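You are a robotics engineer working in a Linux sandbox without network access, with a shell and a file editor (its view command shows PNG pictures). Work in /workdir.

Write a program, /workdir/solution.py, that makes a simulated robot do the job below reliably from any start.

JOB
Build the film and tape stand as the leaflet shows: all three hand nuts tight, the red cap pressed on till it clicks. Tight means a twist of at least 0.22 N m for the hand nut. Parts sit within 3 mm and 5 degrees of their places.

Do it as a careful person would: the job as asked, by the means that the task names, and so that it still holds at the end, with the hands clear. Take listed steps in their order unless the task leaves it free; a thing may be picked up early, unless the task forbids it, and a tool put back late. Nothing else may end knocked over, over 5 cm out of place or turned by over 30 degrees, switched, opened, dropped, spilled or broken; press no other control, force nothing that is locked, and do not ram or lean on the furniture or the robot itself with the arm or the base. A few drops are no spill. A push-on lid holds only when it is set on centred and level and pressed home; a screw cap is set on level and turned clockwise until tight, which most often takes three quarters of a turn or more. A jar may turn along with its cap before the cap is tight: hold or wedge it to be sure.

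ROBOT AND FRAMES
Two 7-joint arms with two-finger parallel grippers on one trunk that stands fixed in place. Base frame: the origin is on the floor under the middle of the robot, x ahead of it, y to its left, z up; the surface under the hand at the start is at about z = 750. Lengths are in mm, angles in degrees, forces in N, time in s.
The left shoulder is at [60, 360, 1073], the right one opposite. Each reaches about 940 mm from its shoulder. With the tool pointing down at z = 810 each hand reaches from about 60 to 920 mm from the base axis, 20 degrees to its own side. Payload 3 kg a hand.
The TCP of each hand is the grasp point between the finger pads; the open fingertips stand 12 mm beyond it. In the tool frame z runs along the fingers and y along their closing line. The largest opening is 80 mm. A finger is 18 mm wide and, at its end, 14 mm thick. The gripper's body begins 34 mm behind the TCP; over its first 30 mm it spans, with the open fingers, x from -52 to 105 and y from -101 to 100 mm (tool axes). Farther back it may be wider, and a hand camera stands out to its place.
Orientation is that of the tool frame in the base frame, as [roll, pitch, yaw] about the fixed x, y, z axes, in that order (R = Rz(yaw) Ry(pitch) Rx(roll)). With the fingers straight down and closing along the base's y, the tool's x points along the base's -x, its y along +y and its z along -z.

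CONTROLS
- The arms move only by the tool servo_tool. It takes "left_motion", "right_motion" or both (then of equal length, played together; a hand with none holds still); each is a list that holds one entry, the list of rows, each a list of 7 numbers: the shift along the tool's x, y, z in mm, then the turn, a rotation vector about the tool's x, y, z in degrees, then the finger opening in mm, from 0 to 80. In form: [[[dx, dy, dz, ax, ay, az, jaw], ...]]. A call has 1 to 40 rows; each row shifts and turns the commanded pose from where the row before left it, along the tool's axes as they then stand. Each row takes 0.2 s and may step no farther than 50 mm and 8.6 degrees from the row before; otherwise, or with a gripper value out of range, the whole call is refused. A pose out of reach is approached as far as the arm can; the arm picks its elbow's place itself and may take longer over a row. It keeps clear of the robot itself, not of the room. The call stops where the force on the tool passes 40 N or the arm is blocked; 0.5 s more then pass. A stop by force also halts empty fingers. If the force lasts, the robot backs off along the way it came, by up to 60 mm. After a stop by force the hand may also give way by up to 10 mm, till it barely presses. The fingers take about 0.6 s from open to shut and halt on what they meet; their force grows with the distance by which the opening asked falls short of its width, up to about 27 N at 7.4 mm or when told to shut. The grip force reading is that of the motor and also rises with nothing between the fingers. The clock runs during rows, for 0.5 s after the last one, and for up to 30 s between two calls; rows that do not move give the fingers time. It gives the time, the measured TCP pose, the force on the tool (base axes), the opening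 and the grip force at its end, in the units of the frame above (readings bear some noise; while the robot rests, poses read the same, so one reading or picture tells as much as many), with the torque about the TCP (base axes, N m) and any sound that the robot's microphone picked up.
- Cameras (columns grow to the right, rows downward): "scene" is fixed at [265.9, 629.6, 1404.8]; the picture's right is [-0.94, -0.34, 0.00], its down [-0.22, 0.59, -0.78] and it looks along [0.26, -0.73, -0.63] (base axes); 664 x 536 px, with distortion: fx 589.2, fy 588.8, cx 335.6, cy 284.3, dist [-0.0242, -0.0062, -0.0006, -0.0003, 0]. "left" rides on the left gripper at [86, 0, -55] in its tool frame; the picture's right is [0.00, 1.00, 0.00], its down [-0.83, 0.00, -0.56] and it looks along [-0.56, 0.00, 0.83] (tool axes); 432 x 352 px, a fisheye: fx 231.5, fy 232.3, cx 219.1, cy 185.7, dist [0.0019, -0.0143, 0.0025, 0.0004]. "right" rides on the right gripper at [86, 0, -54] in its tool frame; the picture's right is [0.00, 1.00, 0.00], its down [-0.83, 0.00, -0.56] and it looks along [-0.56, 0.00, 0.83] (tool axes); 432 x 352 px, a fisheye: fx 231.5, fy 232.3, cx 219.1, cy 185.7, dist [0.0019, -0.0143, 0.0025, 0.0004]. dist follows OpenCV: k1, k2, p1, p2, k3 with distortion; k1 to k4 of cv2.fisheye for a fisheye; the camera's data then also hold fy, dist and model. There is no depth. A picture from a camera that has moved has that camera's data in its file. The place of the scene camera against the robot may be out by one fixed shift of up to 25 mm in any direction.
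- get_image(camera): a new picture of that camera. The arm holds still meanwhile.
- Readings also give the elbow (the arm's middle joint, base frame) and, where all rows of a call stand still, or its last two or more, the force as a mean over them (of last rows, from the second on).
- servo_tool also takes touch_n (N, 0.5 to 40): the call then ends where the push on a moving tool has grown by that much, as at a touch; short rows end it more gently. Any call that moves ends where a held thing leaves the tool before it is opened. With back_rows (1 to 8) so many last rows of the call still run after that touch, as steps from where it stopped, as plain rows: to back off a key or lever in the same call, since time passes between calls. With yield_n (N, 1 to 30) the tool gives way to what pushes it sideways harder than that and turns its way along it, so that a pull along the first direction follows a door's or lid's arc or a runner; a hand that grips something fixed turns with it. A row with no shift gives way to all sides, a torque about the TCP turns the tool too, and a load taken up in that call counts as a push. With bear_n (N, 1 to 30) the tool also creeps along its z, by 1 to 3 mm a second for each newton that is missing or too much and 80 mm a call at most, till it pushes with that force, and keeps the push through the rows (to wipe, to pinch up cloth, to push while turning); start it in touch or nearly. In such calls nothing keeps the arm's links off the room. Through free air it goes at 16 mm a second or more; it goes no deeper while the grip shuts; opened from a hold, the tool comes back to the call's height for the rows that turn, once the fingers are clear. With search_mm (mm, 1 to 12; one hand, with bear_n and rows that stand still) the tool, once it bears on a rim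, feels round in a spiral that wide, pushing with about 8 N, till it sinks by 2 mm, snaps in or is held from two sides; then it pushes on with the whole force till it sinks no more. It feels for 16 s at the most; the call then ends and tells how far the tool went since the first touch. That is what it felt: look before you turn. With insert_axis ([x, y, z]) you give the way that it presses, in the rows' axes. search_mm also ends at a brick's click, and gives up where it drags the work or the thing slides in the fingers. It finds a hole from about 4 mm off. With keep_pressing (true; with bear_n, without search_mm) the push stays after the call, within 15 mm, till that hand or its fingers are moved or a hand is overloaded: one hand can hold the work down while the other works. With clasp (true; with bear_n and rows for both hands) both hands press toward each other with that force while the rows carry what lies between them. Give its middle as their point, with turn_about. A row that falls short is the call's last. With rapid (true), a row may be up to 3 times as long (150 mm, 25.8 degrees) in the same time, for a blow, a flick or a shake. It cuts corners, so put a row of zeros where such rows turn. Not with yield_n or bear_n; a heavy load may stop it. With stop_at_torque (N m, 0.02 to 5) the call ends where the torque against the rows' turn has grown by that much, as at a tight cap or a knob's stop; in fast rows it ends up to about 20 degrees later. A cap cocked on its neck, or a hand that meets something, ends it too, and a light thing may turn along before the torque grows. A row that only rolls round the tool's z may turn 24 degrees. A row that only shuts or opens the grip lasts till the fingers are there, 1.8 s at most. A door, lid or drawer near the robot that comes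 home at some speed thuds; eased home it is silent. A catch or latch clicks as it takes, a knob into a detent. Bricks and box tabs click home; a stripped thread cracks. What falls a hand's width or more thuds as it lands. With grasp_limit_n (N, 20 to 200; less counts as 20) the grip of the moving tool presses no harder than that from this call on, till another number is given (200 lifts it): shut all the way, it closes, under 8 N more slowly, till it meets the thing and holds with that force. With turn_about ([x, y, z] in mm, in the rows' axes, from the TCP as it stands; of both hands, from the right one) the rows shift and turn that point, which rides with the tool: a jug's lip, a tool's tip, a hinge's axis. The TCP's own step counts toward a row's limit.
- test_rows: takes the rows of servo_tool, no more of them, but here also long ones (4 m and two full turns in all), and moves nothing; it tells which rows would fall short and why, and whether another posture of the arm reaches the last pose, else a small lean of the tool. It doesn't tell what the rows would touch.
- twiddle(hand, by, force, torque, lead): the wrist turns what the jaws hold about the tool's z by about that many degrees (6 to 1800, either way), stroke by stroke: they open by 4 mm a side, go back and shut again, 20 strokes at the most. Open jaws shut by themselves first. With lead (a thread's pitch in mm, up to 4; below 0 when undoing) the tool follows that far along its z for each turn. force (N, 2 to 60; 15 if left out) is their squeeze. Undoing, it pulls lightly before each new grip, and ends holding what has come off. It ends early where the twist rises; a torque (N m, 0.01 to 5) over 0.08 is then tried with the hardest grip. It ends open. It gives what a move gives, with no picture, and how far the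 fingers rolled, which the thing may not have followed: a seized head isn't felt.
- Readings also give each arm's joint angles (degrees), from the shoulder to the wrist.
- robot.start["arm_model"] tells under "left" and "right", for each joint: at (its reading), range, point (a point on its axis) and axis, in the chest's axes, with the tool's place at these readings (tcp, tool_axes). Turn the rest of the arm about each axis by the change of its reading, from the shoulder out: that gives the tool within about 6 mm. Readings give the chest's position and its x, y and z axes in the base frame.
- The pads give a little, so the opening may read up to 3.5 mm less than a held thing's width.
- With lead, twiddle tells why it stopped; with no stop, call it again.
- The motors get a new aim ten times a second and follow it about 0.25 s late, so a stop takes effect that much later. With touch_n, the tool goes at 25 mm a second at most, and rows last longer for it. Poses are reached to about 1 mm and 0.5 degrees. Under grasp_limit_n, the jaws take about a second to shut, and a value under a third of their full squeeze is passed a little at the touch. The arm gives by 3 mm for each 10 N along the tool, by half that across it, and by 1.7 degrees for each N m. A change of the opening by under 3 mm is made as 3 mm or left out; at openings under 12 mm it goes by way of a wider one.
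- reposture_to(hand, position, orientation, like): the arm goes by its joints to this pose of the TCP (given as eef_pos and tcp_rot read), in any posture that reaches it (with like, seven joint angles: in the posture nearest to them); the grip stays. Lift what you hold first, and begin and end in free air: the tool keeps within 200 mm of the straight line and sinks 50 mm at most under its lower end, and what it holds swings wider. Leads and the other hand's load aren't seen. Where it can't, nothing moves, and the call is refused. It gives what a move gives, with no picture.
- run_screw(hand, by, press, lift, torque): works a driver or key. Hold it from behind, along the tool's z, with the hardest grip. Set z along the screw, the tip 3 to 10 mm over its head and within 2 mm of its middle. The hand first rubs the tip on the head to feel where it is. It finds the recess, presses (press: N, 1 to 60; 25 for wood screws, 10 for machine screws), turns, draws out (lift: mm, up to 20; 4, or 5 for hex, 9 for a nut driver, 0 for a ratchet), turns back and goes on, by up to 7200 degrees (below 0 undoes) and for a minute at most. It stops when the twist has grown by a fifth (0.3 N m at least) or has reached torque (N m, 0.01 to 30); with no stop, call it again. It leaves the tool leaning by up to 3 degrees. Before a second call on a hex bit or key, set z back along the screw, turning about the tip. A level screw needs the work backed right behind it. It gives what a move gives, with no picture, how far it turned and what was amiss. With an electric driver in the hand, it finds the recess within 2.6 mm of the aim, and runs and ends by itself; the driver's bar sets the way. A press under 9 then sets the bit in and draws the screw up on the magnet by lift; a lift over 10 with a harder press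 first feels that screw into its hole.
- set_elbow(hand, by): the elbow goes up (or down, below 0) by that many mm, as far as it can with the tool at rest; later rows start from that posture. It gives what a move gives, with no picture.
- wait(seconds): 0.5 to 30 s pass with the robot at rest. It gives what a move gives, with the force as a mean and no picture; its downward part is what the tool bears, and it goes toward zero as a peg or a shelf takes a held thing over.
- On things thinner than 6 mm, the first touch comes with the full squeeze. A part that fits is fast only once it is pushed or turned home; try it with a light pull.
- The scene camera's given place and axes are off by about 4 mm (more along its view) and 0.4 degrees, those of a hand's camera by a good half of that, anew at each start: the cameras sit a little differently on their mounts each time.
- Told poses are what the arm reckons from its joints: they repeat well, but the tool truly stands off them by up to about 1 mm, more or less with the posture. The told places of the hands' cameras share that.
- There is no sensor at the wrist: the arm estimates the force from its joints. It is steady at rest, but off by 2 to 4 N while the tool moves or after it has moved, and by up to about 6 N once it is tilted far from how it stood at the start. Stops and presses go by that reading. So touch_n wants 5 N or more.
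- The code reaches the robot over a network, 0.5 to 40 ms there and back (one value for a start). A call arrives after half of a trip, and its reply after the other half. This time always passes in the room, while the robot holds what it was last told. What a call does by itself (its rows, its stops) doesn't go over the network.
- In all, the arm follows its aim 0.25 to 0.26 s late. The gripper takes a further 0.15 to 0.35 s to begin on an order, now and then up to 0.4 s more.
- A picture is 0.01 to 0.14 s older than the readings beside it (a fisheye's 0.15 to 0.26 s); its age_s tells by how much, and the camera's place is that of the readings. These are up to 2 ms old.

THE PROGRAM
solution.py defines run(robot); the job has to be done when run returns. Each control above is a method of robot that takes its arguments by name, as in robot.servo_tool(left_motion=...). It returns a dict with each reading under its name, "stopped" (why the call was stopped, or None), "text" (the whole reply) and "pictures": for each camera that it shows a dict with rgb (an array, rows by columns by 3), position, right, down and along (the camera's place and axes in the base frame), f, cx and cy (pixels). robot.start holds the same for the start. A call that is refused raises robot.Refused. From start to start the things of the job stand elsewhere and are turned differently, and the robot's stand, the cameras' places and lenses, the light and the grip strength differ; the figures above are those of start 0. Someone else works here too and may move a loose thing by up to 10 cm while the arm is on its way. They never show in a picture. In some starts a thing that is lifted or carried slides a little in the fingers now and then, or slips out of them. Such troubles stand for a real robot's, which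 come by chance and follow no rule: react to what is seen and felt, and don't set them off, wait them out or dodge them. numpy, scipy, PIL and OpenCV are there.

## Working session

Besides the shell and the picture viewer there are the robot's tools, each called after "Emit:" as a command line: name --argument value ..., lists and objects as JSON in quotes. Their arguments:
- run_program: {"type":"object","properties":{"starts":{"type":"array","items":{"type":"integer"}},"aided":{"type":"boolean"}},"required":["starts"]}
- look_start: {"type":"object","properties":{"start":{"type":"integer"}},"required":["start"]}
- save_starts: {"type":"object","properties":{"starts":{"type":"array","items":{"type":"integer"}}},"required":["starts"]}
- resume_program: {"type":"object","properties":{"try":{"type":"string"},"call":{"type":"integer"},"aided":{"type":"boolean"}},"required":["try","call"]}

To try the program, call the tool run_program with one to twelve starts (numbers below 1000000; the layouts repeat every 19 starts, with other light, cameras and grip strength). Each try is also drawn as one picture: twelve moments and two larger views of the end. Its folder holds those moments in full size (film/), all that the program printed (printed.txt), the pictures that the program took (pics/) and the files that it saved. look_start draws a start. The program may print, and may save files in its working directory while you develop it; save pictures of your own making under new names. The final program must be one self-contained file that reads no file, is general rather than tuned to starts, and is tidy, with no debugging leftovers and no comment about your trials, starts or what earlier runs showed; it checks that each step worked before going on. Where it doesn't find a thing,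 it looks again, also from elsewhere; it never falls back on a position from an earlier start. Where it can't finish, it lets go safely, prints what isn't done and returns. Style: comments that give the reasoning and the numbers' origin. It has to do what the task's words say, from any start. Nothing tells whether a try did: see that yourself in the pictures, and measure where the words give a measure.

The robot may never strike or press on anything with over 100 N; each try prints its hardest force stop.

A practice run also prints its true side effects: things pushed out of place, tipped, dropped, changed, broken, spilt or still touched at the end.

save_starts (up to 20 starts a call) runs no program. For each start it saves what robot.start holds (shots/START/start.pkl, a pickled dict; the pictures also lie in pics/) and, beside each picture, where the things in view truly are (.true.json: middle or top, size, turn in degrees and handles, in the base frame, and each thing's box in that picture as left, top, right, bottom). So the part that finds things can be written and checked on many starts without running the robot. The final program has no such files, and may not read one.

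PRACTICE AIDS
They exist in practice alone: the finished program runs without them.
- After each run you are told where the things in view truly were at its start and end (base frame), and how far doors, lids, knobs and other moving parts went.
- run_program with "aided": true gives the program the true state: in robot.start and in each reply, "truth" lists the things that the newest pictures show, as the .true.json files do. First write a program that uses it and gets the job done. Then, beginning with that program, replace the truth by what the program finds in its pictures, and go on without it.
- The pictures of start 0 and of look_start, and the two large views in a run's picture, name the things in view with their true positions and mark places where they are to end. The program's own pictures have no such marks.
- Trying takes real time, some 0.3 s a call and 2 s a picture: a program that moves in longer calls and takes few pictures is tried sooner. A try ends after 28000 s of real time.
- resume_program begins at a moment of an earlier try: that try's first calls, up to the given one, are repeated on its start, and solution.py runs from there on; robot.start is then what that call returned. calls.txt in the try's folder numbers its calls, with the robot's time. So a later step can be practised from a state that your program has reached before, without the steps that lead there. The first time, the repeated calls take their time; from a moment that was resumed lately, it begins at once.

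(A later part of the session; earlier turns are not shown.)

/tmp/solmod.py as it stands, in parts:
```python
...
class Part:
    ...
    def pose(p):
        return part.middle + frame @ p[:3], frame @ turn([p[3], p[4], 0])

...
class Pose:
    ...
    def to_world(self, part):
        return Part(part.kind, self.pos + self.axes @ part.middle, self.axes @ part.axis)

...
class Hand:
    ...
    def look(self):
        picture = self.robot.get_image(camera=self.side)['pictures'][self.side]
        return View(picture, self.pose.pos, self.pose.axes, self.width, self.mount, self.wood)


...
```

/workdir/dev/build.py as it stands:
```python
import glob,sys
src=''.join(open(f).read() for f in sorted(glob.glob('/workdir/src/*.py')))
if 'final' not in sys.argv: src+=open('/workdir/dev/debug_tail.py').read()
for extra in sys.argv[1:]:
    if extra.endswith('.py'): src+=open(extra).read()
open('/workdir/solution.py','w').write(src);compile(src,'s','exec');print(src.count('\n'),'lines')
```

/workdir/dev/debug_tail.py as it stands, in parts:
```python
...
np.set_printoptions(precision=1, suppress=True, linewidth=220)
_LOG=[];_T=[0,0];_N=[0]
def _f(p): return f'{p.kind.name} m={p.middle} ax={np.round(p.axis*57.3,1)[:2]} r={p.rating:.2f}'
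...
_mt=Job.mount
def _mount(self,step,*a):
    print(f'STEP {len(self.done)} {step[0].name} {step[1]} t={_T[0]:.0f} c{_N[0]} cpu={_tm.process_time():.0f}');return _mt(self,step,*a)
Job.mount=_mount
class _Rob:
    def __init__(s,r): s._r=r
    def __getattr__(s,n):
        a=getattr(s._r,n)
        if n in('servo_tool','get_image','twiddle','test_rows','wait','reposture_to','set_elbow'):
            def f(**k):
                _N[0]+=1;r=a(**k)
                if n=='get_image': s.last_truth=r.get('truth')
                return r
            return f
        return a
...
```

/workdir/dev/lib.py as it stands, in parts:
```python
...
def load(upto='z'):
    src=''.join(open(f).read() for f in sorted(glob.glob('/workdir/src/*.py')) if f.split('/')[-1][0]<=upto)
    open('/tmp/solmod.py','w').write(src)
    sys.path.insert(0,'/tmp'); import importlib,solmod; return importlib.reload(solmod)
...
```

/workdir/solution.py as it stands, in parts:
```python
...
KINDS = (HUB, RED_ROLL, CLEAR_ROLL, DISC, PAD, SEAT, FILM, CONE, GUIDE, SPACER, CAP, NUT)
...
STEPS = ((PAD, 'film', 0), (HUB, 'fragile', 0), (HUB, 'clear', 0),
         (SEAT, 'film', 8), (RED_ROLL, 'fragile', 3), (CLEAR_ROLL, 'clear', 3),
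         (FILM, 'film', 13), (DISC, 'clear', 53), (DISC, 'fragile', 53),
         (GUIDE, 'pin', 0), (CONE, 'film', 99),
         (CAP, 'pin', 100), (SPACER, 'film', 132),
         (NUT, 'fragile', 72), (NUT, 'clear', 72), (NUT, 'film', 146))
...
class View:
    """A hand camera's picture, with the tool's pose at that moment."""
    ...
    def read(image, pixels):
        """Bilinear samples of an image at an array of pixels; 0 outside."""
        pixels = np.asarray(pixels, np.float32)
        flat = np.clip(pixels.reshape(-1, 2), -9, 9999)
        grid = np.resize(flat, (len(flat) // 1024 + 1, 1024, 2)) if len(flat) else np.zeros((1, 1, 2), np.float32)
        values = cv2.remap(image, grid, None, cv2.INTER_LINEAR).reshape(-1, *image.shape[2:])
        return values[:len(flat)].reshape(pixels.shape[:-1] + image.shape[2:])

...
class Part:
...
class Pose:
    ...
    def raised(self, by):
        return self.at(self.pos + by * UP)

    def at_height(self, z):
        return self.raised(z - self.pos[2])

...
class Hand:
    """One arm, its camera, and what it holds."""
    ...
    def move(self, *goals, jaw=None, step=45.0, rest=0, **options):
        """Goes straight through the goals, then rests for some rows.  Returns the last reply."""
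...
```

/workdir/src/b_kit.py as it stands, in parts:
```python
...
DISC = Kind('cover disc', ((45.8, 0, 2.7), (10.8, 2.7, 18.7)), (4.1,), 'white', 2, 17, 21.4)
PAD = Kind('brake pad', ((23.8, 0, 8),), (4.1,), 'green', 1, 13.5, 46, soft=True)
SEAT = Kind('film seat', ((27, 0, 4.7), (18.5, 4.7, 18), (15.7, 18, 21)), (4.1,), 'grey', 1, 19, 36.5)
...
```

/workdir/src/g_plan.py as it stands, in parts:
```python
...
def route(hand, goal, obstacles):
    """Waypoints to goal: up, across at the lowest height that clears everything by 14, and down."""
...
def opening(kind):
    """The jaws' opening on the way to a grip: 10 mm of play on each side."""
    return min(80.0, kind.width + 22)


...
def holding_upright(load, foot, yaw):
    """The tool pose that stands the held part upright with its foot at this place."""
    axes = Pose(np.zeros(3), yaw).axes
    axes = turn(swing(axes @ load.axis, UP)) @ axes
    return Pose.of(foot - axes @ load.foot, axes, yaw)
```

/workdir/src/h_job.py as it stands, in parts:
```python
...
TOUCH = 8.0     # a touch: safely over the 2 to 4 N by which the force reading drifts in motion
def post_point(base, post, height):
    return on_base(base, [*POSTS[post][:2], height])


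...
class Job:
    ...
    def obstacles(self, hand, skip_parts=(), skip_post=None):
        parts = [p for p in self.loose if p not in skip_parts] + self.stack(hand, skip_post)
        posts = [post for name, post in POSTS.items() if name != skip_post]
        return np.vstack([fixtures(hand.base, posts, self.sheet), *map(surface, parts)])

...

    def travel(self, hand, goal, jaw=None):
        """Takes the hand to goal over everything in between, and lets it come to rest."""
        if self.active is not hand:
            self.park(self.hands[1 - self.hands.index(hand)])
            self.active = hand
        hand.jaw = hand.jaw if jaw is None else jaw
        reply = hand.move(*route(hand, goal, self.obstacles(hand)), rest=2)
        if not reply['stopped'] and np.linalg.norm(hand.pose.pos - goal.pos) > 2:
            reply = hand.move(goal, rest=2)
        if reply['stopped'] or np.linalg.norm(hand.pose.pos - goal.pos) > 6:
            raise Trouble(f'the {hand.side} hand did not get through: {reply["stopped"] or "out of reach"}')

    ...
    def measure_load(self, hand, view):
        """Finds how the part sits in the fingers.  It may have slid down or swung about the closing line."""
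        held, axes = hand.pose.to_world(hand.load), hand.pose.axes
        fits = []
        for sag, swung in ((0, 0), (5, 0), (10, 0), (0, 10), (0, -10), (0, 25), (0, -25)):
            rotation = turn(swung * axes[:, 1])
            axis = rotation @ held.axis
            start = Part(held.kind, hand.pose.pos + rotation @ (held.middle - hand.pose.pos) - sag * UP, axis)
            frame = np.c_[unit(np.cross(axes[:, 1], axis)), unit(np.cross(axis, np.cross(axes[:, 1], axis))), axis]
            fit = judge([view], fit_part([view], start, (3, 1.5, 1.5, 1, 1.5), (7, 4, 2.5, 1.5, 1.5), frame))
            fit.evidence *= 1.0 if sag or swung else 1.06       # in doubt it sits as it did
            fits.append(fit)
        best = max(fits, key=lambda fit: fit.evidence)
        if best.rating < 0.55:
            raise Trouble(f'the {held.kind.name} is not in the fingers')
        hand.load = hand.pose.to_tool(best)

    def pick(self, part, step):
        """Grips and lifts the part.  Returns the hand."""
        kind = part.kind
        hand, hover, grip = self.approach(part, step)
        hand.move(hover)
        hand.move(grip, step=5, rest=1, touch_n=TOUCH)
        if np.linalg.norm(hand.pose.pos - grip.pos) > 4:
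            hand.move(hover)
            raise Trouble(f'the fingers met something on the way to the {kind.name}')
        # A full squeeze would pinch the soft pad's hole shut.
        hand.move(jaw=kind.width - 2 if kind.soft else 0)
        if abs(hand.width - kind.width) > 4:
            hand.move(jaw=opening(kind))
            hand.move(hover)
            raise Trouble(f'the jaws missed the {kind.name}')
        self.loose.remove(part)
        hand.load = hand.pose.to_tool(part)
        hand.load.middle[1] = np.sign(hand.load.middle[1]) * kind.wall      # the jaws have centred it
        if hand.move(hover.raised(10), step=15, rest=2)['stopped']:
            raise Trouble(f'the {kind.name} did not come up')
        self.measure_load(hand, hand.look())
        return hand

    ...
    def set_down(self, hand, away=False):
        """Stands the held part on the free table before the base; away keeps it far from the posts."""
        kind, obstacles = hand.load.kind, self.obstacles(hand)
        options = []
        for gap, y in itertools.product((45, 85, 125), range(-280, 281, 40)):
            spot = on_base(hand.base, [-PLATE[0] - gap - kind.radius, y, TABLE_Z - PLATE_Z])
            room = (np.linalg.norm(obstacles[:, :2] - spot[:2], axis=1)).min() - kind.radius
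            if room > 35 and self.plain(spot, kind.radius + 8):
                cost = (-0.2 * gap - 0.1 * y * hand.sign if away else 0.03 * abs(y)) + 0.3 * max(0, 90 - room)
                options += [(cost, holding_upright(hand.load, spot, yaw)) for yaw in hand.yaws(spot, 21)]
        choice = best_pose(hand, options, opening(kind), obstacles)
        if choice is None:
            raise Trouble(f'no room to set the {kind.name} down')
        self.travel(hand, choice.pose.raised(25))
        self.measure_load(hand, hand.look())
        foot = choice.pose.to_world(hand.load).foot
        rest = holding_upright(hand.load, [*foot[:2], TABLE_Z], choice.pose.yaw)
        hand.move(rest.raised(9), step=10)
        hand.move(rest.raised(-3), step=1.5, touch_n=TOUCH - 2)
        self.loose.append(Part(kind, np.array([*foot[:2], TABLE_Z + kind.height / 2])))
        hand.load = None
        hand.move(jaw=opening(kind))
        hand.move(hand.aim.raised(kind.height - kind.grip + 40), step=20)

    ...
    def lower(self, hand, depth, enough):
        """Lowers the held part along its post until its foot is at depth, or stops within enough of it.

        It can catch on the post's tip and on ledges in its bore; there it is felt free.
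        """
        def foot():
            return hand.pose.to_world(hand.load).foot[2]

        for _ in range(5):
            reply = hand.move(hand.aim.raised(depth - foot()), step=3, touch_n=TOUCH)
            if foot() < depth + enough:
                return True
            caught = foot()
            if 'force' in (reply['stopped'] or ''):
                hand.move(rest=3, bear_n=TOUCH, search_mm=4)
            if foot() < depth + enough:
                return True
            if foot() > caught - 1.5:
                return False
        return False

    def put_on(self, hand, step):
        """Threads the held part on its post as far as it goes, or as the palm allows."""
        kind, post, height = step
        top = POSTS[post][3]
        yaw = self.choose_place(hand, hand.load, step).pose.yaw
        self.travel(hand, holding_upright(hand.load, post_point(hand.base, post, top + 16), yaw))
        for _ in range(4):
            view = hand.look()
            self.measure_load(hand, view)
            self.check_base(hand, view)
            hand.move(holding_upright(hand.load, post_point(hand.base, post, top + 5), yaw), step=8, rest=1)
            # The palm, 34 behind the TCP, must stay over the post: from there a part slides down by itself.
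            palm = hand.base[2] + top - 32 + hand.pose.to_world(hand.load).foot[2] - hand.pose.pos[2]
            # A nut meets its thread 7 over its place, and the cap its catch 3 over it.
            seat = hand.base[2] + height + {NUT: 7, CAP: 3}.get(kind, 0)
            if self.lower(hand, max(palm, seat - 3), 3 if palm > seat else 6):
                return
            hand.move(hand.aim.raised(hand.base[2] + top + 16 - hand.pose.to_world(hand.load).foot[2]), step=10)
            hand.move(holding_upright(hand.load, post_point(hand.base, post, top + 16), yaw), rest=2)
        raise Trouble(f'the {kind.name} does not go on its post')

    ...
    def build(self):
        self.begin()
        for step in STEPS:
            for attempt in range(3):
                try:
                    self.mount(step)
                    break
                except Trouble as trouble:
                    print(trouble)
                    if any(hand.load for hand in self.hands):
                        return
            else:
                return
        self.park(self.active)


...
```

```bash
cd /workdir; python3 - <<'E'
p='dev/debug_tail.py';s=open(p).read()
s=s.replace("""cpu={_tm.process_time():.0f}');return _mt(self,step,*a)""","""cpu={_tm.process_time():.0f} resume@{_S[0]}');_save(self);return _mt(self,step,*a)""")
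s=s.replace("_LOG=[];","_LOG=[];_S=[0];")
s=s.replace("                if n=='get_image': s.last","                if n!='get_image': _S[0]=_N[0]\n                if n=='get_image': s.last")
s=s.replace("class _Rob:","""def _save(j):
    if not _os.path.exists('overview.pkl'): _pk.dump([(v.picture,v.tcp,v.axes,80,np.zeros(6),v.wood) for v in j.overview],open('overview.pkl','wb'))
    _pk.dump(dict(h=[(h.mount,h.wood,h.base,h.jaw) for h in j.hands],act=j.hands.index(j.active),sheet=j.sheet,n=len(j.done),
        loose=[(p.kind.name,p.middle,p.axis) for p in j.loose]),open(f'state{_S[0]}.pkl','wb'))
def _restore(j,run,call):
    d=_pk.load(open(f'/workdir/runs/{run}/state{call}.pkl','rb'));K={k.name:k for k in KINDS};_N[0]=_S[0]=call
    for h,v in zip(j.hands,d['h']): h.mount,h.wood,h.base,h.jaw=v
    j.active=j.hands[d['act']];j.sheet=d['sheet'];j.done=list(STEPS[:d['n']]);j.loose=[Part(K[n],m,a) for n,m,a in d['loose']]
    j.overview=[View(*v) for v in _pk.load(open(f'/workdir/runs/{run}/overview.pkl','rb'))]
class _Rob:""")
open(p,'w').write(s)
p='dev/build.py';s=open(p).read()
s=s.replace("open('/workdir/solution.py'","""    if '@' in extra:
        run,call=extra.split('@');src+=f'\\nJob.begin=lambda j:_restore(j,"{run}",{call})\\n'
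    if extra.startswith('n='): src+=f'\\nSTEPS=STEPS[:{extra[2:]}]\\n'
open('/workdir/solution.py'""");open(p,'w').write(s)
p='src/h_job.py';s=open(p).read();s=s.replace("for step in STEPS:","for step in STEPS[len(self.done):]:");open(p,'w').write(s)
E
cat > /tmp/x.py <<'E'

def run(robot):
    h=Hand(robot,'right')
    for j in (47,46,45,44,43,42,41,40,38):
        h.move(jaw=56);r=h.move(jaw=j,rest=3)
        r=h.move(h.aim.raised(30),step=15,rest=2);print(j,r['stopped'],h.width,r['right_gripper_force'],[t['centre'] for t in robot.get_image(camera='right')['truth'] if t['name']=='brake pad'])
        h.move(h.aim.at_height(767.4),step=10,rest=2)
E
python3 dev/build.py /tmp/x.py
```

```text
1425 lines
```

Emit:
resume_program --try "014_start10" --call 44 --aided true

```text
start 10: the program ran to its end; ended at 125 s after 45 calls; force stops 2, the hardest at 42 N; side effects: stand pad is still touched; picture: runs/015_start10/film.png
truly, at the start (base frame, mm): tape hub middle [477.0, 210.0, 782.0], turned -89.0 degrees; clear tape roll middle [706.0, 355.0, 780.0], turned -149.0 degrees; cover disc middle [513.0, -285.0, 765.0], turned -90.0 degrees; tape hub middle [529.0, 355.0, 782.0], turned -19.0 degrees; red tape roll middle [646.0, 205.0, 780.0], turned -89.0 degrees; cover disc middle [514.0, -447.0, 765.0], turned 108.0 degrees; brake pad middle [763.0, -410.0, 758.0], turned -83.0 degrees; film seat middle [633.0, -345.0, 766.0], turned -90.0 degrees; black film roll middle [658.0, -432.0, 806.0], turned -90.0 degrees; film cone middle [623.0, -258.0, 772.0], turned -90.0 degrees; brass spacer middle [669.0, 117.0, 763.0], turned -147.0 degrees; film guide middle [713.0, -340.0, 806.0], turned -90.0 degrees; pin cap middle [647.0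, -124.0, 764.0], turned -104.0 degrees; hand nut middle [717.0, 28.0, 764.0], turned 180.0 degrees; hand nut middle [643.0, 45.0, 764.0], turned 26.0 degrees; hand nut middle [708.0, -45.0, 764.0], turned -40.0 degrees
truly, at the end (base frame, mm): tape hub middle [477.0, 210.0, 782.0], turned -89.0 degrees; clear tape roll middle [706.0, 355.0, 780.0], turned -149.0 degrees; cover disc middle [513.0, -285.0, 765.0], turned -90.0 degrees; tape hub middle [529.0, 355.0, 782.0], turned -19.0 degrees; red tape roll middle [646.0, 205.0, 780.0], turned -89.0 degrees; cover disc middle [514.0, -447.0, 765.0], turned 108.0 degrees; brake pad middle [760.0, -414.0, 757.0], turned -76.0 degrees; film seat middle [633.0, -345.0, 766.0], turned -90.0 degrees; black film roll middle [658.0, -432.0, 806.0], turned -90.0 degrees; film cone middle [623.0, -258.0, 772.0], turned -90.0 degrees; brass spacer middle [669.0, 117.0, 763.0], turned -147.0 degrees; film guide middle [713.0, -340.0, 806.0], turned -90.0 degrees; pin cap middle [647.0, -124.0, 764.0], turned -104.0 degrees; hand nut middle [717.0, 28.0, 764.0], turned 180.0 degrees; hand nut middle [643.0, 45.0, 764.0], turned 26.0 degrees; hand nut middle [708.0, -45.0, 764.0], turned -40.0 degrees
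    r t=76 c0 jaw [ 763.7 -410.4  767. ] y146 F[-0.6  0.6  2.8] w55.6 g0.0  
    r t=77 c0 jaw [ 763.6 -410.4  767. ] y146 F[0.2 0.8 1.5] w46.8 g0.5  
47 None 46.8 1.1 [[763.0, -410.0, 787.0]]
    r t=81 c0 jaw [ 763.7 -410.2  767. ] y146 F[-0.6  0.1  0.5] w55.9 g0.1  
    r t=82 c0 jaw [ 763.7 -410.2  767. ] y146 F[-0.4  0.2  0.3] w46.3 g0.9  
46 None 46.3 1.0 [[763.0, -411.0, 788.0]]
    r t=86 c0 jaw [ 763.6 -410.1  767. ] y146 F[ 0.5 -0.8  0.7] w56.2 g0.1  
    r t=88 c0 jaw [ 763.5 -410.   767. ] y146 F[ 0.6 -0.8  0.6] w44.7 g1.9 ng left the tool; the commanded pose is now the measured one 
45 None 44.7 2.1 [[762.0, -410.0, 788.0]]
    r t=92 c0 jaw [ 763.4 -409.8  768.2] y146 F[0.6 0.8 0.8] w55.6 g0.1  
    r t=94 c0 jaw [ 763.4 -409.7  768.2] y146 F[0.6 0.8 0.8] w44.7 g2.2  
44 None 44.7 2.5 [[762.0, -411.0, 787.0]]
    r t=98 c0 jaw [ 764.  -410.1  768.4] y146 F[-0.5  1.   0.8] w55.6 g0.1  
    r t=99 c0 jaw [ 764.  -410.1  768.5] y146 F[-0.5  1.   0.9] w43.4 g3.8  
43 None 43.4 3.5 [[762.0, -411.0, 787.0]]
    r t=103 c0 jaw [ 763.8 -410.8  768.2] y146 F[0.4 0.7 0.5] w56.4 g0.0  
    r t=105 c0 jaw [ 763.8 -410.7  768.2] y146 F[0.3 0.4 0.6] w38.5 g14.6 ng left the tool; the commanded pose is now the measured one 
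42 None 41.9 0.1 [[762.0, -411.0, 758.0]]
    r t=108 c0 move [ 764.6 -410.5  772.7] y146 F[-2.9  1.5  4.3] w41.9 g0.0  after the stop); the commanded pose is now the measured one 
    r t=108 c0 jaw [ 764.7 -410.5  771.6] y146 F[-0.4  1.   1.3] w55.9 g0.1  
    r t=110 c0 jaw [ 764.8 -410.4  772.5] y146 F[1.5 0.  2.9] w40.8 g0.1  
41 None 40.8 0.1 [[761.0, -414.0, 758.0]]
    r t=113 c0 move [ 764.5 -409.9  772.8] y146 F[-1.  -0.5  2.3] w41.1 g0.0  after the stop); the commanded pose is now the measured one 
    r t=114 c0 jaw [ 764.4 -409.8  772.7] y146 F[-1.2 -0.2  0.8] w55.9 g0.0  
    r t=115 c0 jaw [ 764.5 -409.9  772.9] y146 F[-1.2  0.1  1.1] w40.0 g0.0  
40 None 40.0 0.0 [[761.0, -413.0, 758.0]]
    r t=120 c0 jaw [ 765.1 -410.3  772.3] y146 F[-0.6 -0.1 -0.2] w55.9 g0.1  
    r t=122 c0 jaw [ 765.1 -410.3  772.6] y146 F[-0.6  0.2  0.1] w38.0 g0.1  
38 None 38.0 0.0 [[760.0, -414.0, 758.0]]
```

```bash
cd /workdir; grep -v "^    " runs/015*/printed.txt
```

```text
47 None 46.8 1.1 [[763.0, -410.0, 787.0]]
46 None 46.3 1.0 [[763.0, -411.0, 788.0]]
45 None 44.7 2.1 [[762.0, -410.0, 788.0]]
44 None 44.7 2.5 [[762.0, -411.0, 787.0]]
43 None 43.4 3.5 [[762.0, -411.0, 787.0]]
42 None 41.9 0.1 [[762.0, -411.0, 758.0]]
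41 None 40.8 0.1 [[761.0, -414.0, 758.0]]
40 None 40.0 0.0 [[761.0, -413.0, 758.0]]
38 None 38.0 0.0 [[760.0, -414.0, 758.0]]
```

```bash
cd /workdir; python3 - <<'E'
p='src/h_job.py';s=open(p).read()
s=s.replace('''        reply = hand.move(*route(hand, goal, self.obstacles(hand)), rest=2)
        if not reply['stopped'] and np.linalg.norm(hand.pose.pos - goal.pos) > 2:
            reply = hand.move(goal, rest=2)
''','''        obstacles = self.obstacles(hand)
        reply = self.carry(hand, lambda: route(hand, goal, obstacles), rest=2)
        if not reply['stopped'] and np.linalg.norm(hand.pose.pos - goal.pos) > 2:
            reply = self.carry(hand, goal, rest=2)
''')
s=s.replace('''    def travel(self''','''    def carry(self, hand, way, **options):
        """Moves to a pose, or along the waypoints that way() gives, and minds the load.

        The robot stops when it feels the load leave the fingers.  With a light grip that can be
        a false alarm, so a picture decides.
        """
        for _ in range(6):
            reply = hand.move(*(way() if callable(way) else [way]), **options)
            if 'left the tool' not in (reply['stopped'] or ''):
                break
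            if hand.load:
                hand.move(rest=2)
                self.measure_load(hand, hand.look())
        return reply

    def travel(self''')
s=s.replace('''        # A full squeeze would pinch the soft pad's hole shut.
        hand.move(jaw=kind.width - 2 if kind.soft else 0)
''','''        # A full squeeze would pinch the soft pad's hole shut, and a long stroke overshoots.
        for jaw in (kind.width + 6, kind.width) if kind.soft else (0,):
            hand.move(jaw=jaw)
''')
s=s.replace("if hand.move(hover.raised(10), step=15, rest=2)['stopped']:","if self.carry(hand, hover.raised(10), step=15, rest=2)['stopped']:")
s=s.replace("        hand.move(rest.raised(9), step=10)\n        hand.move(rest.raised(-3),","        self.carry(hand, rest.raised(9), step=10)\n        hand.move(rest.raised(-3),")
s=s.replace("            hand.move(holding_upright(hand.load, post_point(hand.base, post, top + 5), yaw), step=8, rest=1)","            self.carry(hand, holding_upright(hand.load, post_point(hand.base, post, top + 5), yaw), step=8, rest=1)")
s=s.replace('''        held, axes = hand.pose.to_world(hand.load), hand.pose.axes
        fits = []
''','''        held, axes = hand.pose.to_world(hand.load), hand.pose.axes
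        fits = []
''')
s=s.replace('''        if best.rating < 0.55:
            raise''','''        if best.rating < 0.55 or hand.width < held.kind.width - 6:
            hand.load = None
            raise''')
s=s.replace('''            if 'force' in (reply['stopped'] or ''):
                hand.move(rest=3, bear_n=TOUCH, search_mm=4)
''','''            if 'force' not in (reply['stopped'] or ''):
                continue
            hand.move(rest=3, bear_n=TOUCH, search_mm=4)
''')
open(p,'w').write(s)
p='src/b_kit.py';s=open(p).read();s=s.replace("1, 13.5, 46, soft","1, 13, 44, soft");open(p,'w').write(s)
p='src/g_plan.py';s=open(p).read();s=s.replace("return min(80.0, kind.width + 22)","return min(80.0, kind.width + (25 if kind.soft else 22))");open(p,'w').write(s)
E
python3 dev/build.py
```

```text
1437 lines
```

Emit:
run_program --starts '[10]' --aided true

```text
start 10: the program ran to its end; ended at 176 s after 96 calls; force stops 0; side effects: none; picture: runs/016_start10/film.png
truly, at the start (base frame, mm): tape hub middle [477.0, 210.0, 782.0], turned -89.0 degrees; clear tape roll middle [706.0, 355.0, 780.0], turned -149.0 degrees; cover disc middle [513.0, -285.0, 765.0], turned -90.0 degrees; tape hub middle [529.0, 355.0, 782.0], turned -19.0 degrees; red tape roll middle [646.0, 205.0, 780.0], turned -89.0 degrees; cover disc middle [514.0, -447.0, 765.0], turned 108.0 degrees; brake pad middle [763.0, -410.0, 758.0], turned -83.0 degrees; film seat middle [633.0, -345.0, 766.0], turned -90.0 degrees; black film roll middle [658.0, -432.0, 806.0], turned -90.0 degrees; film cone middle [623.0, -258.0, 772.0], turned -90.0 degrees; brass spacer middle [669.0, 117.0, 763.0], turned -147.0 degrees; film guide middle [713.0, -340.0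, 806.0], turned -90.0 degrees; pin cap middle [647.0, -124.0, 764.0], turned -104.0 degrees; hand nut middle [717.0, 28.0, 764.0], turned 180.0 degrees; hand nut middle [643.0, 45.0, 764.0], turned 26.0 degrees; hand nut middle [708.0, -45.0, 764.0], turned -40.0 degrees
truly, at the end (base frame, mm): tape hub middle [477.0, 210.0, 782.0], turned -89.0 degrees; clear tape roll middle [706.0, 355.0, 780.0], turned -149.0 degrees; cover disc middle [513.0, -285.0, 765.0], turned -90.0 degrees; tape hub middle [529.0, 355.0, 782.0], turned -19.0 degrees; red tape roll middle [646.0, 205.0, 780.0], turned -89.0 degrees; cover disc middle [514.0, -447.0, 765.0], turned 109.0 degrees; brake pad middle [545.0, -195.0, 770.0], turned 179.0 degrees; film seat middle [633.0, -345.0, 766.0], turned -90.0 degrees; black film roll middle [658.0, -432.0, 806.0], turned -90.0 degrees; film cone middle [623.0, -258.0, 772.0], turned -90.0 degrees; brass spacer middle [669.0, 117.0, 763.0], turned -147.0 degrees; film guide middle [713.0, -340.0, 806.0], turned -90.0 degrees; pin cap middle [647.0, -124.0, 764.0], turned -104.0 degrees; hand nut middle [717.0, 28.0, 764.0], turned 180.0 degrees; hand nut middle [643.0, 45.0, 764.0], turned 26.0 degrees; hand nut middle [708.0, -45.0, 764.0], turned -40.0 degrees
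 from two sides; the commanded pose is now the measured one 
    r t=107 c65 touch [ 536.7 -168.3  928.1] y151 F[1.3 1.5 1.1] w44.2 g2.9 ose now lies on the row's line, as far along as the tool got 
    r t=108 c66 search [ 536.8 -168.3  927.7] y151 F[1.2 1.3 0.4] w45.0 g5.0 ng left the tool; the commanded pose is now the measured one 
    r t=109 c67 move [ 536.  -168.6  954.2] y151 F[ 1.4  0.5 -0.1] w43.9 g2.1 ng left the tool; the commanded pose is now the measured one 
  load v24 foot=[-9.3  1.1 16.2] ax=[25.6  0.2] r=0.70
  base v24 [520.7 -41.2 766.    0.3]
    r t=115 c71 touch [ 538.2 -168.7  928.4] y151 F[-0.1  1.7  0.3] w44.2 g2.8 ose now lies on the row's line, as far along as the tool got 
    r t=115 c72 search [ 538.4 -168.6  928.6] y151 F[0.1 1.7 0.6] w44.2 g3.2 ng left the tool; the commanded pose is now the measured one 
  load v25 foot=[-11.3   1.6  14.7] ax=[34.   0.2] r=0.64
  base v25 [521.2 -41.4 766.    0.2]
    r t=122 c77 touch [ 537.6 -168.   919.4] y151 F[0.3 1.7 0.1] w43.9 g2.4 ose now lies on the row's line, as far along as the tool got 
    r t=135 c78 search [ 552.6 -176.   897.5] y151 F[-3.2  1.6  9.4] w43.9 g2.8  
    r t=136 c79 touch [ 553.  -176.3  898. ] y151 F[-7.8  0.6 10.1] w43.9 g2.2 ose now lies on the row's line, as far along as the tool got 
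    r t=153 c80 search [ 552.4 -177.4  897.9] y150 F[-2.3  1.4  7.9] w42.9 g0.1  
the brake pad is not in the fingers
STEP 0 brake pad film t=156 c83 cpu=10 resume@82
    r t=162 c84 move [ 631.8 -160.2 1011.6] y0 F[0.  0.6 2. ] w80.1 g0.1  thud
SURVEY ['red tape roll m=[645.5 204.7 779.2] ax=[-0.  -0.3] r=1.19', 'tape hub m=[476.8 209.8 781.5] ax=[-0.2 -0. ] r=1.06', 'cover disc m=[ 511.8 -285.9  765.5] ax=[0.2 0.5] r=1.13', 'tape hub m=[528.8 354.8 781.5] ax=[0.1 0.3] r=1.09', 'cover disc m=[ 513.  -448.1  765.9] ax=[-0.4  1. ] r=1.20', 'clear tape roll m=[705.5 354.5 779.6] ax=[-0.1 -0.1] r=1.07', 'black film roll m=[ 660.2 -434.5  802.3] ax=[2.4 0.6] r=1.14', 'film cone m=[ 622.  -259.   772.1] ax=[0.2 0.6] r=1.15', 'film seat m=[ 632.2 -346.2  765.5] ax=[0.  0.7] r=1.08', 'film guide m=[ 712.  -340.6  806.2] ax=[-0.  -0.1] r=1.14', 'hand nut m=[642.3  44.4 763. ] ax=[0.  0.3] r=1.31', 'hand nut m=[707.2 -45.7 762.9] ax=[-0.2  0.2] r=1.32', 'hand nut m=[716.3  27.5 763.1] ax=[-0.5  0.1] r=1.30', 'brass spacer m=[668.1 116.6 763.3] ax=[-0.3  0.2] r=1.21', 'pin cap m=[ 646.2 -124.5  762.6] ax=[-0.5  0.6] r=1.27']
no brake pad is in sight
END t 175.9 calls 96 pics 33 cpu 15
```

```bash
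cd /workdir && wc -l src/*.py && ls runs
```

```text
   47 src/a_head.py
   60 src/b_kit.py
  245 src/c_view.py
  102 src/d_base.py
  209 src/e_parts.py
  129 src/f_hand.py
  157 src/g_plan.py
  423 src/h_job.py
 1372 total
002_start1
003_start11
004_start11
005_start11
006_start9
007_start9
008_start9
009_start9
010_start9
011_start9
012_start9
013_start19
013_start21
013_start22
013_start24
013_start26
013_start27
013_start32
013_start37
014_start10
015_start10
016_start10
```

```bash
cd /workdir && cat src/a_head.py src/b_kit.py src/f_hand.py
```

```text
"""Builds the film and tape stand as its leaflet shows.

The hand cameras find the blue base, calibrate themselves on it and find the sixteen parts by
colour and outline.  Each part is then taken from above, measured in the fingers, felt onto its
post and checked in a picture.  Lengths are in mm, angles in degrees, forces in N.
"""
import itertools
from dataclasses import dataclass, field

import cv2
import numpy as np
from scipy.spatial.transform import Rotation

UP = np.array([0.0, 0.0, 1.0])
DOWN = np.diag([-1.0, 1.0, -1.0])       # tool axes with the fingers straight down


class Trouble(Exception):
    """A step did not work; the caller tries again or gives up."""


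def turn(vector):
    """The matrix of a rotation vector in degrees."""
    return cv2.Rodrigues(np.radians(np.asarray(vector, float)))[0]


def unit(v):
    v = np.asarray(v, float)
    return v / np.maximum(np.linalg.norm(v, axis=-1, keepdims=True), 1e-9)


def heading(angle):
    return np.array([np.cos(np.radians(angle)), np.sin(np.radians(angle)), 0.0])


def angle_between(a, b):
    return np.degrees(np.arccos(np.clip(np.dot(unit(a), unit(b)), -1, 1)))


def swing(a, b):
    """The rotation vector of the shortest turn from direction a to direction b."""
    axis = np.cross(a, b)
    if np.linalg.norm(axis) < 1e-6:
        axis = np.cross(a, [0.3, 0.9, 0.1])
    return unit(axis) * angle_between(a, b)


# ---------------------------------------------------------------------------------------------
# The kit.  All sizes were measured in hand-camera pictures and with the jaws.
# ---------------------------------------------------------------------------------------------

@dataclass(frozen=True, eq=False)
class Kind:
    """A sort of part.  All are round about their bore; heights count from the foot."""
    name: str
    tiers: tuple        # stacked cylinders: (radius, from, to)
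    rings: tuple        # radii of further circles that show on the top face
    colour: str
    count: int
    grip: float         # height of the TCP when the part is gripped
    width: float        # what the jaws read on it
    wall: float = 0.0   # a roll too wide for the jaws is taken by its wall, this far off centre
    soft: bool = False

    @property
    def height(self):
        return self.tiers[-1][2]

    @property
    def radius(self):
        return max(tier[0] for tier in self.tiers)


# The fingertips stand 12 mm beyond the TCP, so a grip lies at least 13 mm over what is below.
HUB = Kind('tape hub', ((46, 0, 2.7), (37.2, 2.7, 15), (34.5, 15, 18), (11, 18, 53)), (4.2,), 'grey', 2, 54, 21.6)
RED_ROLL = Kind('red tape roll', ((49.8, 0, 48),), (40.8, 38), 'red', 1, 50.5, 12.4, wall=44)
CLEAR_ROLL = Kind('clear tape roll', ((49.8, 0, 48),), (38,), 'tan', 1, 50.5, 12.4, wall=44)
DISC = Kind('cover disc', ((45.8, 0, 2.7), (10.8, 2.7, 18.7)), (4.1,), 'white', 2, 17, 21.4)
PAD = Kind('brake pad', ((23.8, 0, 8),), (4.1,), 'green', 1, 13, 44, soft=True)
SEAT = Kind('film seat', ((27, 0, 4.7), (18.5, 4.7, 18), (15.7, 18, 21)), (4.1,), 'grey', 1, 19, 36.5)
FILM = Kind('black film roll', ((27.9, 0, 99.5),), (21.8, 19), 'black', 1, 101, 55)
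CONE = Kind('film cone', ((18.5, 0, 14.2), (27, 14.2, 18.3), (10.7, 18.3, 33)), (4.2,), 'orange', 1, 32, 20.2)
GUIDE = Kind('film guide', ((10.9, 0, 100),), (3.1,), 'yellow', 1, 96, 21.4)
SPACER = Kind('brass spacer', ((9.9, 0, 14),), (4.1,), 'yellow', 1, 13.5, 19.5)
CAP = Kind('pin cap', ((8.8, 0, 15.5),), (), 'red', 1, 15, 17.1)
NUT = Kind('hand nut', ((9, 0, 6.5), (16.7, 6.5, 16.5)), (3.8,), 'black', 3, 17.5, 32.2)
KINDS = (HUB, RED_ROLL, CLEAR_ROLL, DISC, PAD, SEAT, FILM, CONE, GUIDE, SPACER, CAP, NUT)

# The base: a blue plate with four posts (x, y from the middle of its top, radius, height).
PLATE = np.array([60.0, 172.0, 10.0])       # half depth, half width, thickness
POSTS = {'clear': (0.0, 115.0, 4.0, 84.5), 'fragile': (0.0, 3.0, 4.0, 84.5),
         'pin': (-40.0, -78.0, 3.0, 111.0), 'film': (15.0, -128.0, 4.0, 159.5)}

# The leaflet's steps: the part, its post, and the height of its foot over the plate when home.
# The middle nut comes first, as the camera swings close by the tall post while it is turned.
STEPS = ((PAD, 'film', 0), (HUB, 'fragile', 0), (HUB, 'clear', 0),
         (SEAT, 'film', 8), (RED_ROLL, 'fragile', 3), (CLEAR_ROLL, 'clear', 3),
         (FILM, 'film', 13), (DISC, 'clear', 53), (DISC, 'fragile', 53),
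         (GUIDE, 'pin', 0), (CONE, 'film', 99),
         (CAP, 'pin', 100), (SPACER, 'film', 132),
         (NUT, 'fragile', 72), (NUT, 'clear', 72), (NUT, 'film', 146))

TABLE_Z = 750.0         # from the job's text
SHEET = (420.0, 297.0)  # the leaflet is an A3 sheet that leans on a rest behind the kit
BOARD = 6.0             # the kit lies on a board this thick, some parts half off its edge


# ---------------------------------------------------------------------------------------------
# Moving a hand
# ---------------------------------------------------------------------------------------------

@dataclass(frozen=True, eq=False)
class Pose:
    """A tool pose: fingers down, turned by yaw (not wrapped), then leaned by a level rotation vector."""
    pos: np.ndarray
    yaw: float = 0.0
    lean: np.ndarray = field(default_factory=lambda: np.zeros(3))

    @classmethod
    def of(cls, pos, axes, near_yaw):
        lean = swing(-UP, axes[:, 2])
        flat = turn(-lean) @ axes @ DOWN
        yaw = np.degrees(np.arctan2(flat[1, 0], flat[0, 0]))
        return cls(np.asarray(pos, float), near_yaw + (yaw - near_yaw + 180) % 360 - 180, lean)

    @classmethod
    def pitched(cls, pos, yaw, pitch):
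        """Turned about the closing line, so that the fingertips point away from the camera's side."""
        return cls(np.asarray(pos, float), yaw, -pitch * heading(yaw + 90))

    @property
    def axes(self):
        return turn(self.lean) @ turn([0, 0, self.yaw]) @ DOWN

    def at(self, pos):
        return Pose(np.asarray(pos, float), self.yaw, self.lean)

    def raised(self, by):
        return self.at(self.pos + by * UP)

    def at_height(self, z):
        return self.raised(z - self.pos[2])

    def toward(self, goal, share):
        return Pose(*(a + share * (b - a) for a, b in
                      ((self.pos, goal.pos), (self.yaw, goal.yaw), (self.lean, goal.lean))))

    def steps_to(self, goal, length, angle):
        """Poses along the straight way to goal, at most this far and this many degrees apart."""
        turning = np.hypot(goal.yaw - self.yaw, np.linalg.norm(goal.lean - self.lean))
        count = max(1, int(np.ceil(max(np.linalg.norm(goal.pos - self.pos) / length, turning / angle))))
        return [self.toward(goal, (k + 1) / count) for k in range(count)]

    def to_world(self, part):
        return Part(part.kind, self.pos + self.axes @ part.middle, self.axes @ part.axis)

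    def to_tool(self, part):
        return Part(part.kind, (part.middle - self.pos) @ self.axes, part.axis @ self.axes)


class Hand:
    """One arm, its camera, and what it holds."""

    def __init__(self, robot, side):
        self.robot, self.side = robot, side
        self.sign = 1 if side == 'left' else -1
        self.shoulder = np.array([60.0, 360.0 * self.sign, 1073.0])
        self.mount = np.zeros(6)
        self.wood = np.array([0.15, 0.3, 0.0])      # a first guess, until the board is seen
        self.base = None        # the base's pose as this arm reckons it
        self.load = None        # the held part, in tool axes
        self.take(robot.start)
        self.aim, self.jaw = self.pose, min(80.0, self.width)

    def take(self, reply):
        """Keeps the readings of a reply."""
        pos = np.array(reply[self.side + '_eef_pos'], float)
        axes = Rotation.from_euler('xyz', reply[self.side + '_tcp_rot'], degrees=True).as_matrix()
        self.pose = Pose.of(pos, axes, self.bearing(pos) + self.sign * reply[self.side + '_joint angles'][6])
        self.width = reply[self.side + '_gripper_width']
        self.force = np.array(reply[self.side + '_force'], float)

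    def bearing(self, pos):
        return np.degrees(np.arctan2(pos[1] - self.shoulder[1], pos[0] - self.shoulder[0]))

    def wrist(self, pose):
        """The sixth joint's middle, 207 behind the TCP and 88 toward the shoulder, and that direction."""
        along = pose.axes[:, 2]
        back = self.shoulder - pose.pos
        inward = unit(back - (back @ along) * along)
        return pose.pos - 207 * along + 88 * inward, inward

    def spare_reach(self, pose):
        """The stretched arm puts the wrist 716 from the shoulder."""
        return 716 - np.linalg.norm(self.wrist(pose)[0] - self.shoulder)

    def spare_roll(self, pose):
        """The last joint goes from -209 to 119 degrees and reads about the yaw off the arm's bearing."""
        return 164 - abs(self.sign * (pose.yaw - self.bearing(pose.pos)) + 45)

    def yaws(self, pos, step):
        """The yaws that the last joint allows at this place, with 15 degrees to spare."""
        return self.bearing(pos) - 45 * self.sign + np.arange(-149, 150, step)

    def move(self, *goals, jaw=None, step=45.0, rest=0, **options):
        """Goes straight through the goals, then rests for some rows.  Returns the last reply."""
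        self.jaw = float(np.clip(self.jaw if jaw is None else jaw, 0, 80))
        rows, here = [], self.aim
        for goal in goals:
            for there in here.steps_to(goal, step, 7.5):
                shift = (there.pos - here.pos) @ here.axes
                rotation = Rotation.from_matrix(here.axes.T @ there.axes).as_rotvec(degrees=True)
                rows.append([*map(float, shift), *map(float, rotation), self.jaw])
                here = there
        rows += [[0.0] * 6 + [self.jaw]] * max(rest, 0 if rows else 1)
        for first in range(0, len(rows), 40):
            reply = self.robot.servo_tool(**{self.side + '_motion': [rows[first:first + 40]]}, **options)
            self.take(reply)
            if reply['stopped']:
                break
        # Rows count from the commanded pose, which a stop or a press sets back to where the tool is.
        astray = np.linalg.norm(self.pose.pos - here.pos) > 2 or np.abs(self.pose.axes - here.axes).max() > 0.025
        self.aim = self.pose if reply['stopped'] or astray or 'bear_n' in options else here
        return reply

    def twiddle(self, **options):
        reply = self.robot.twiddle(hand=self.side, **options)
        self.take(reply)
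        self.aim, self.jaw = self.pose, self.width
        return reply

    def look(self):
        picture = self.robot.get_image(camera=self.side)['pictures'][self.side]
        return View(picture, self.pose.pos, self.pose.axes, self.width, self.mount, self.wood)
```

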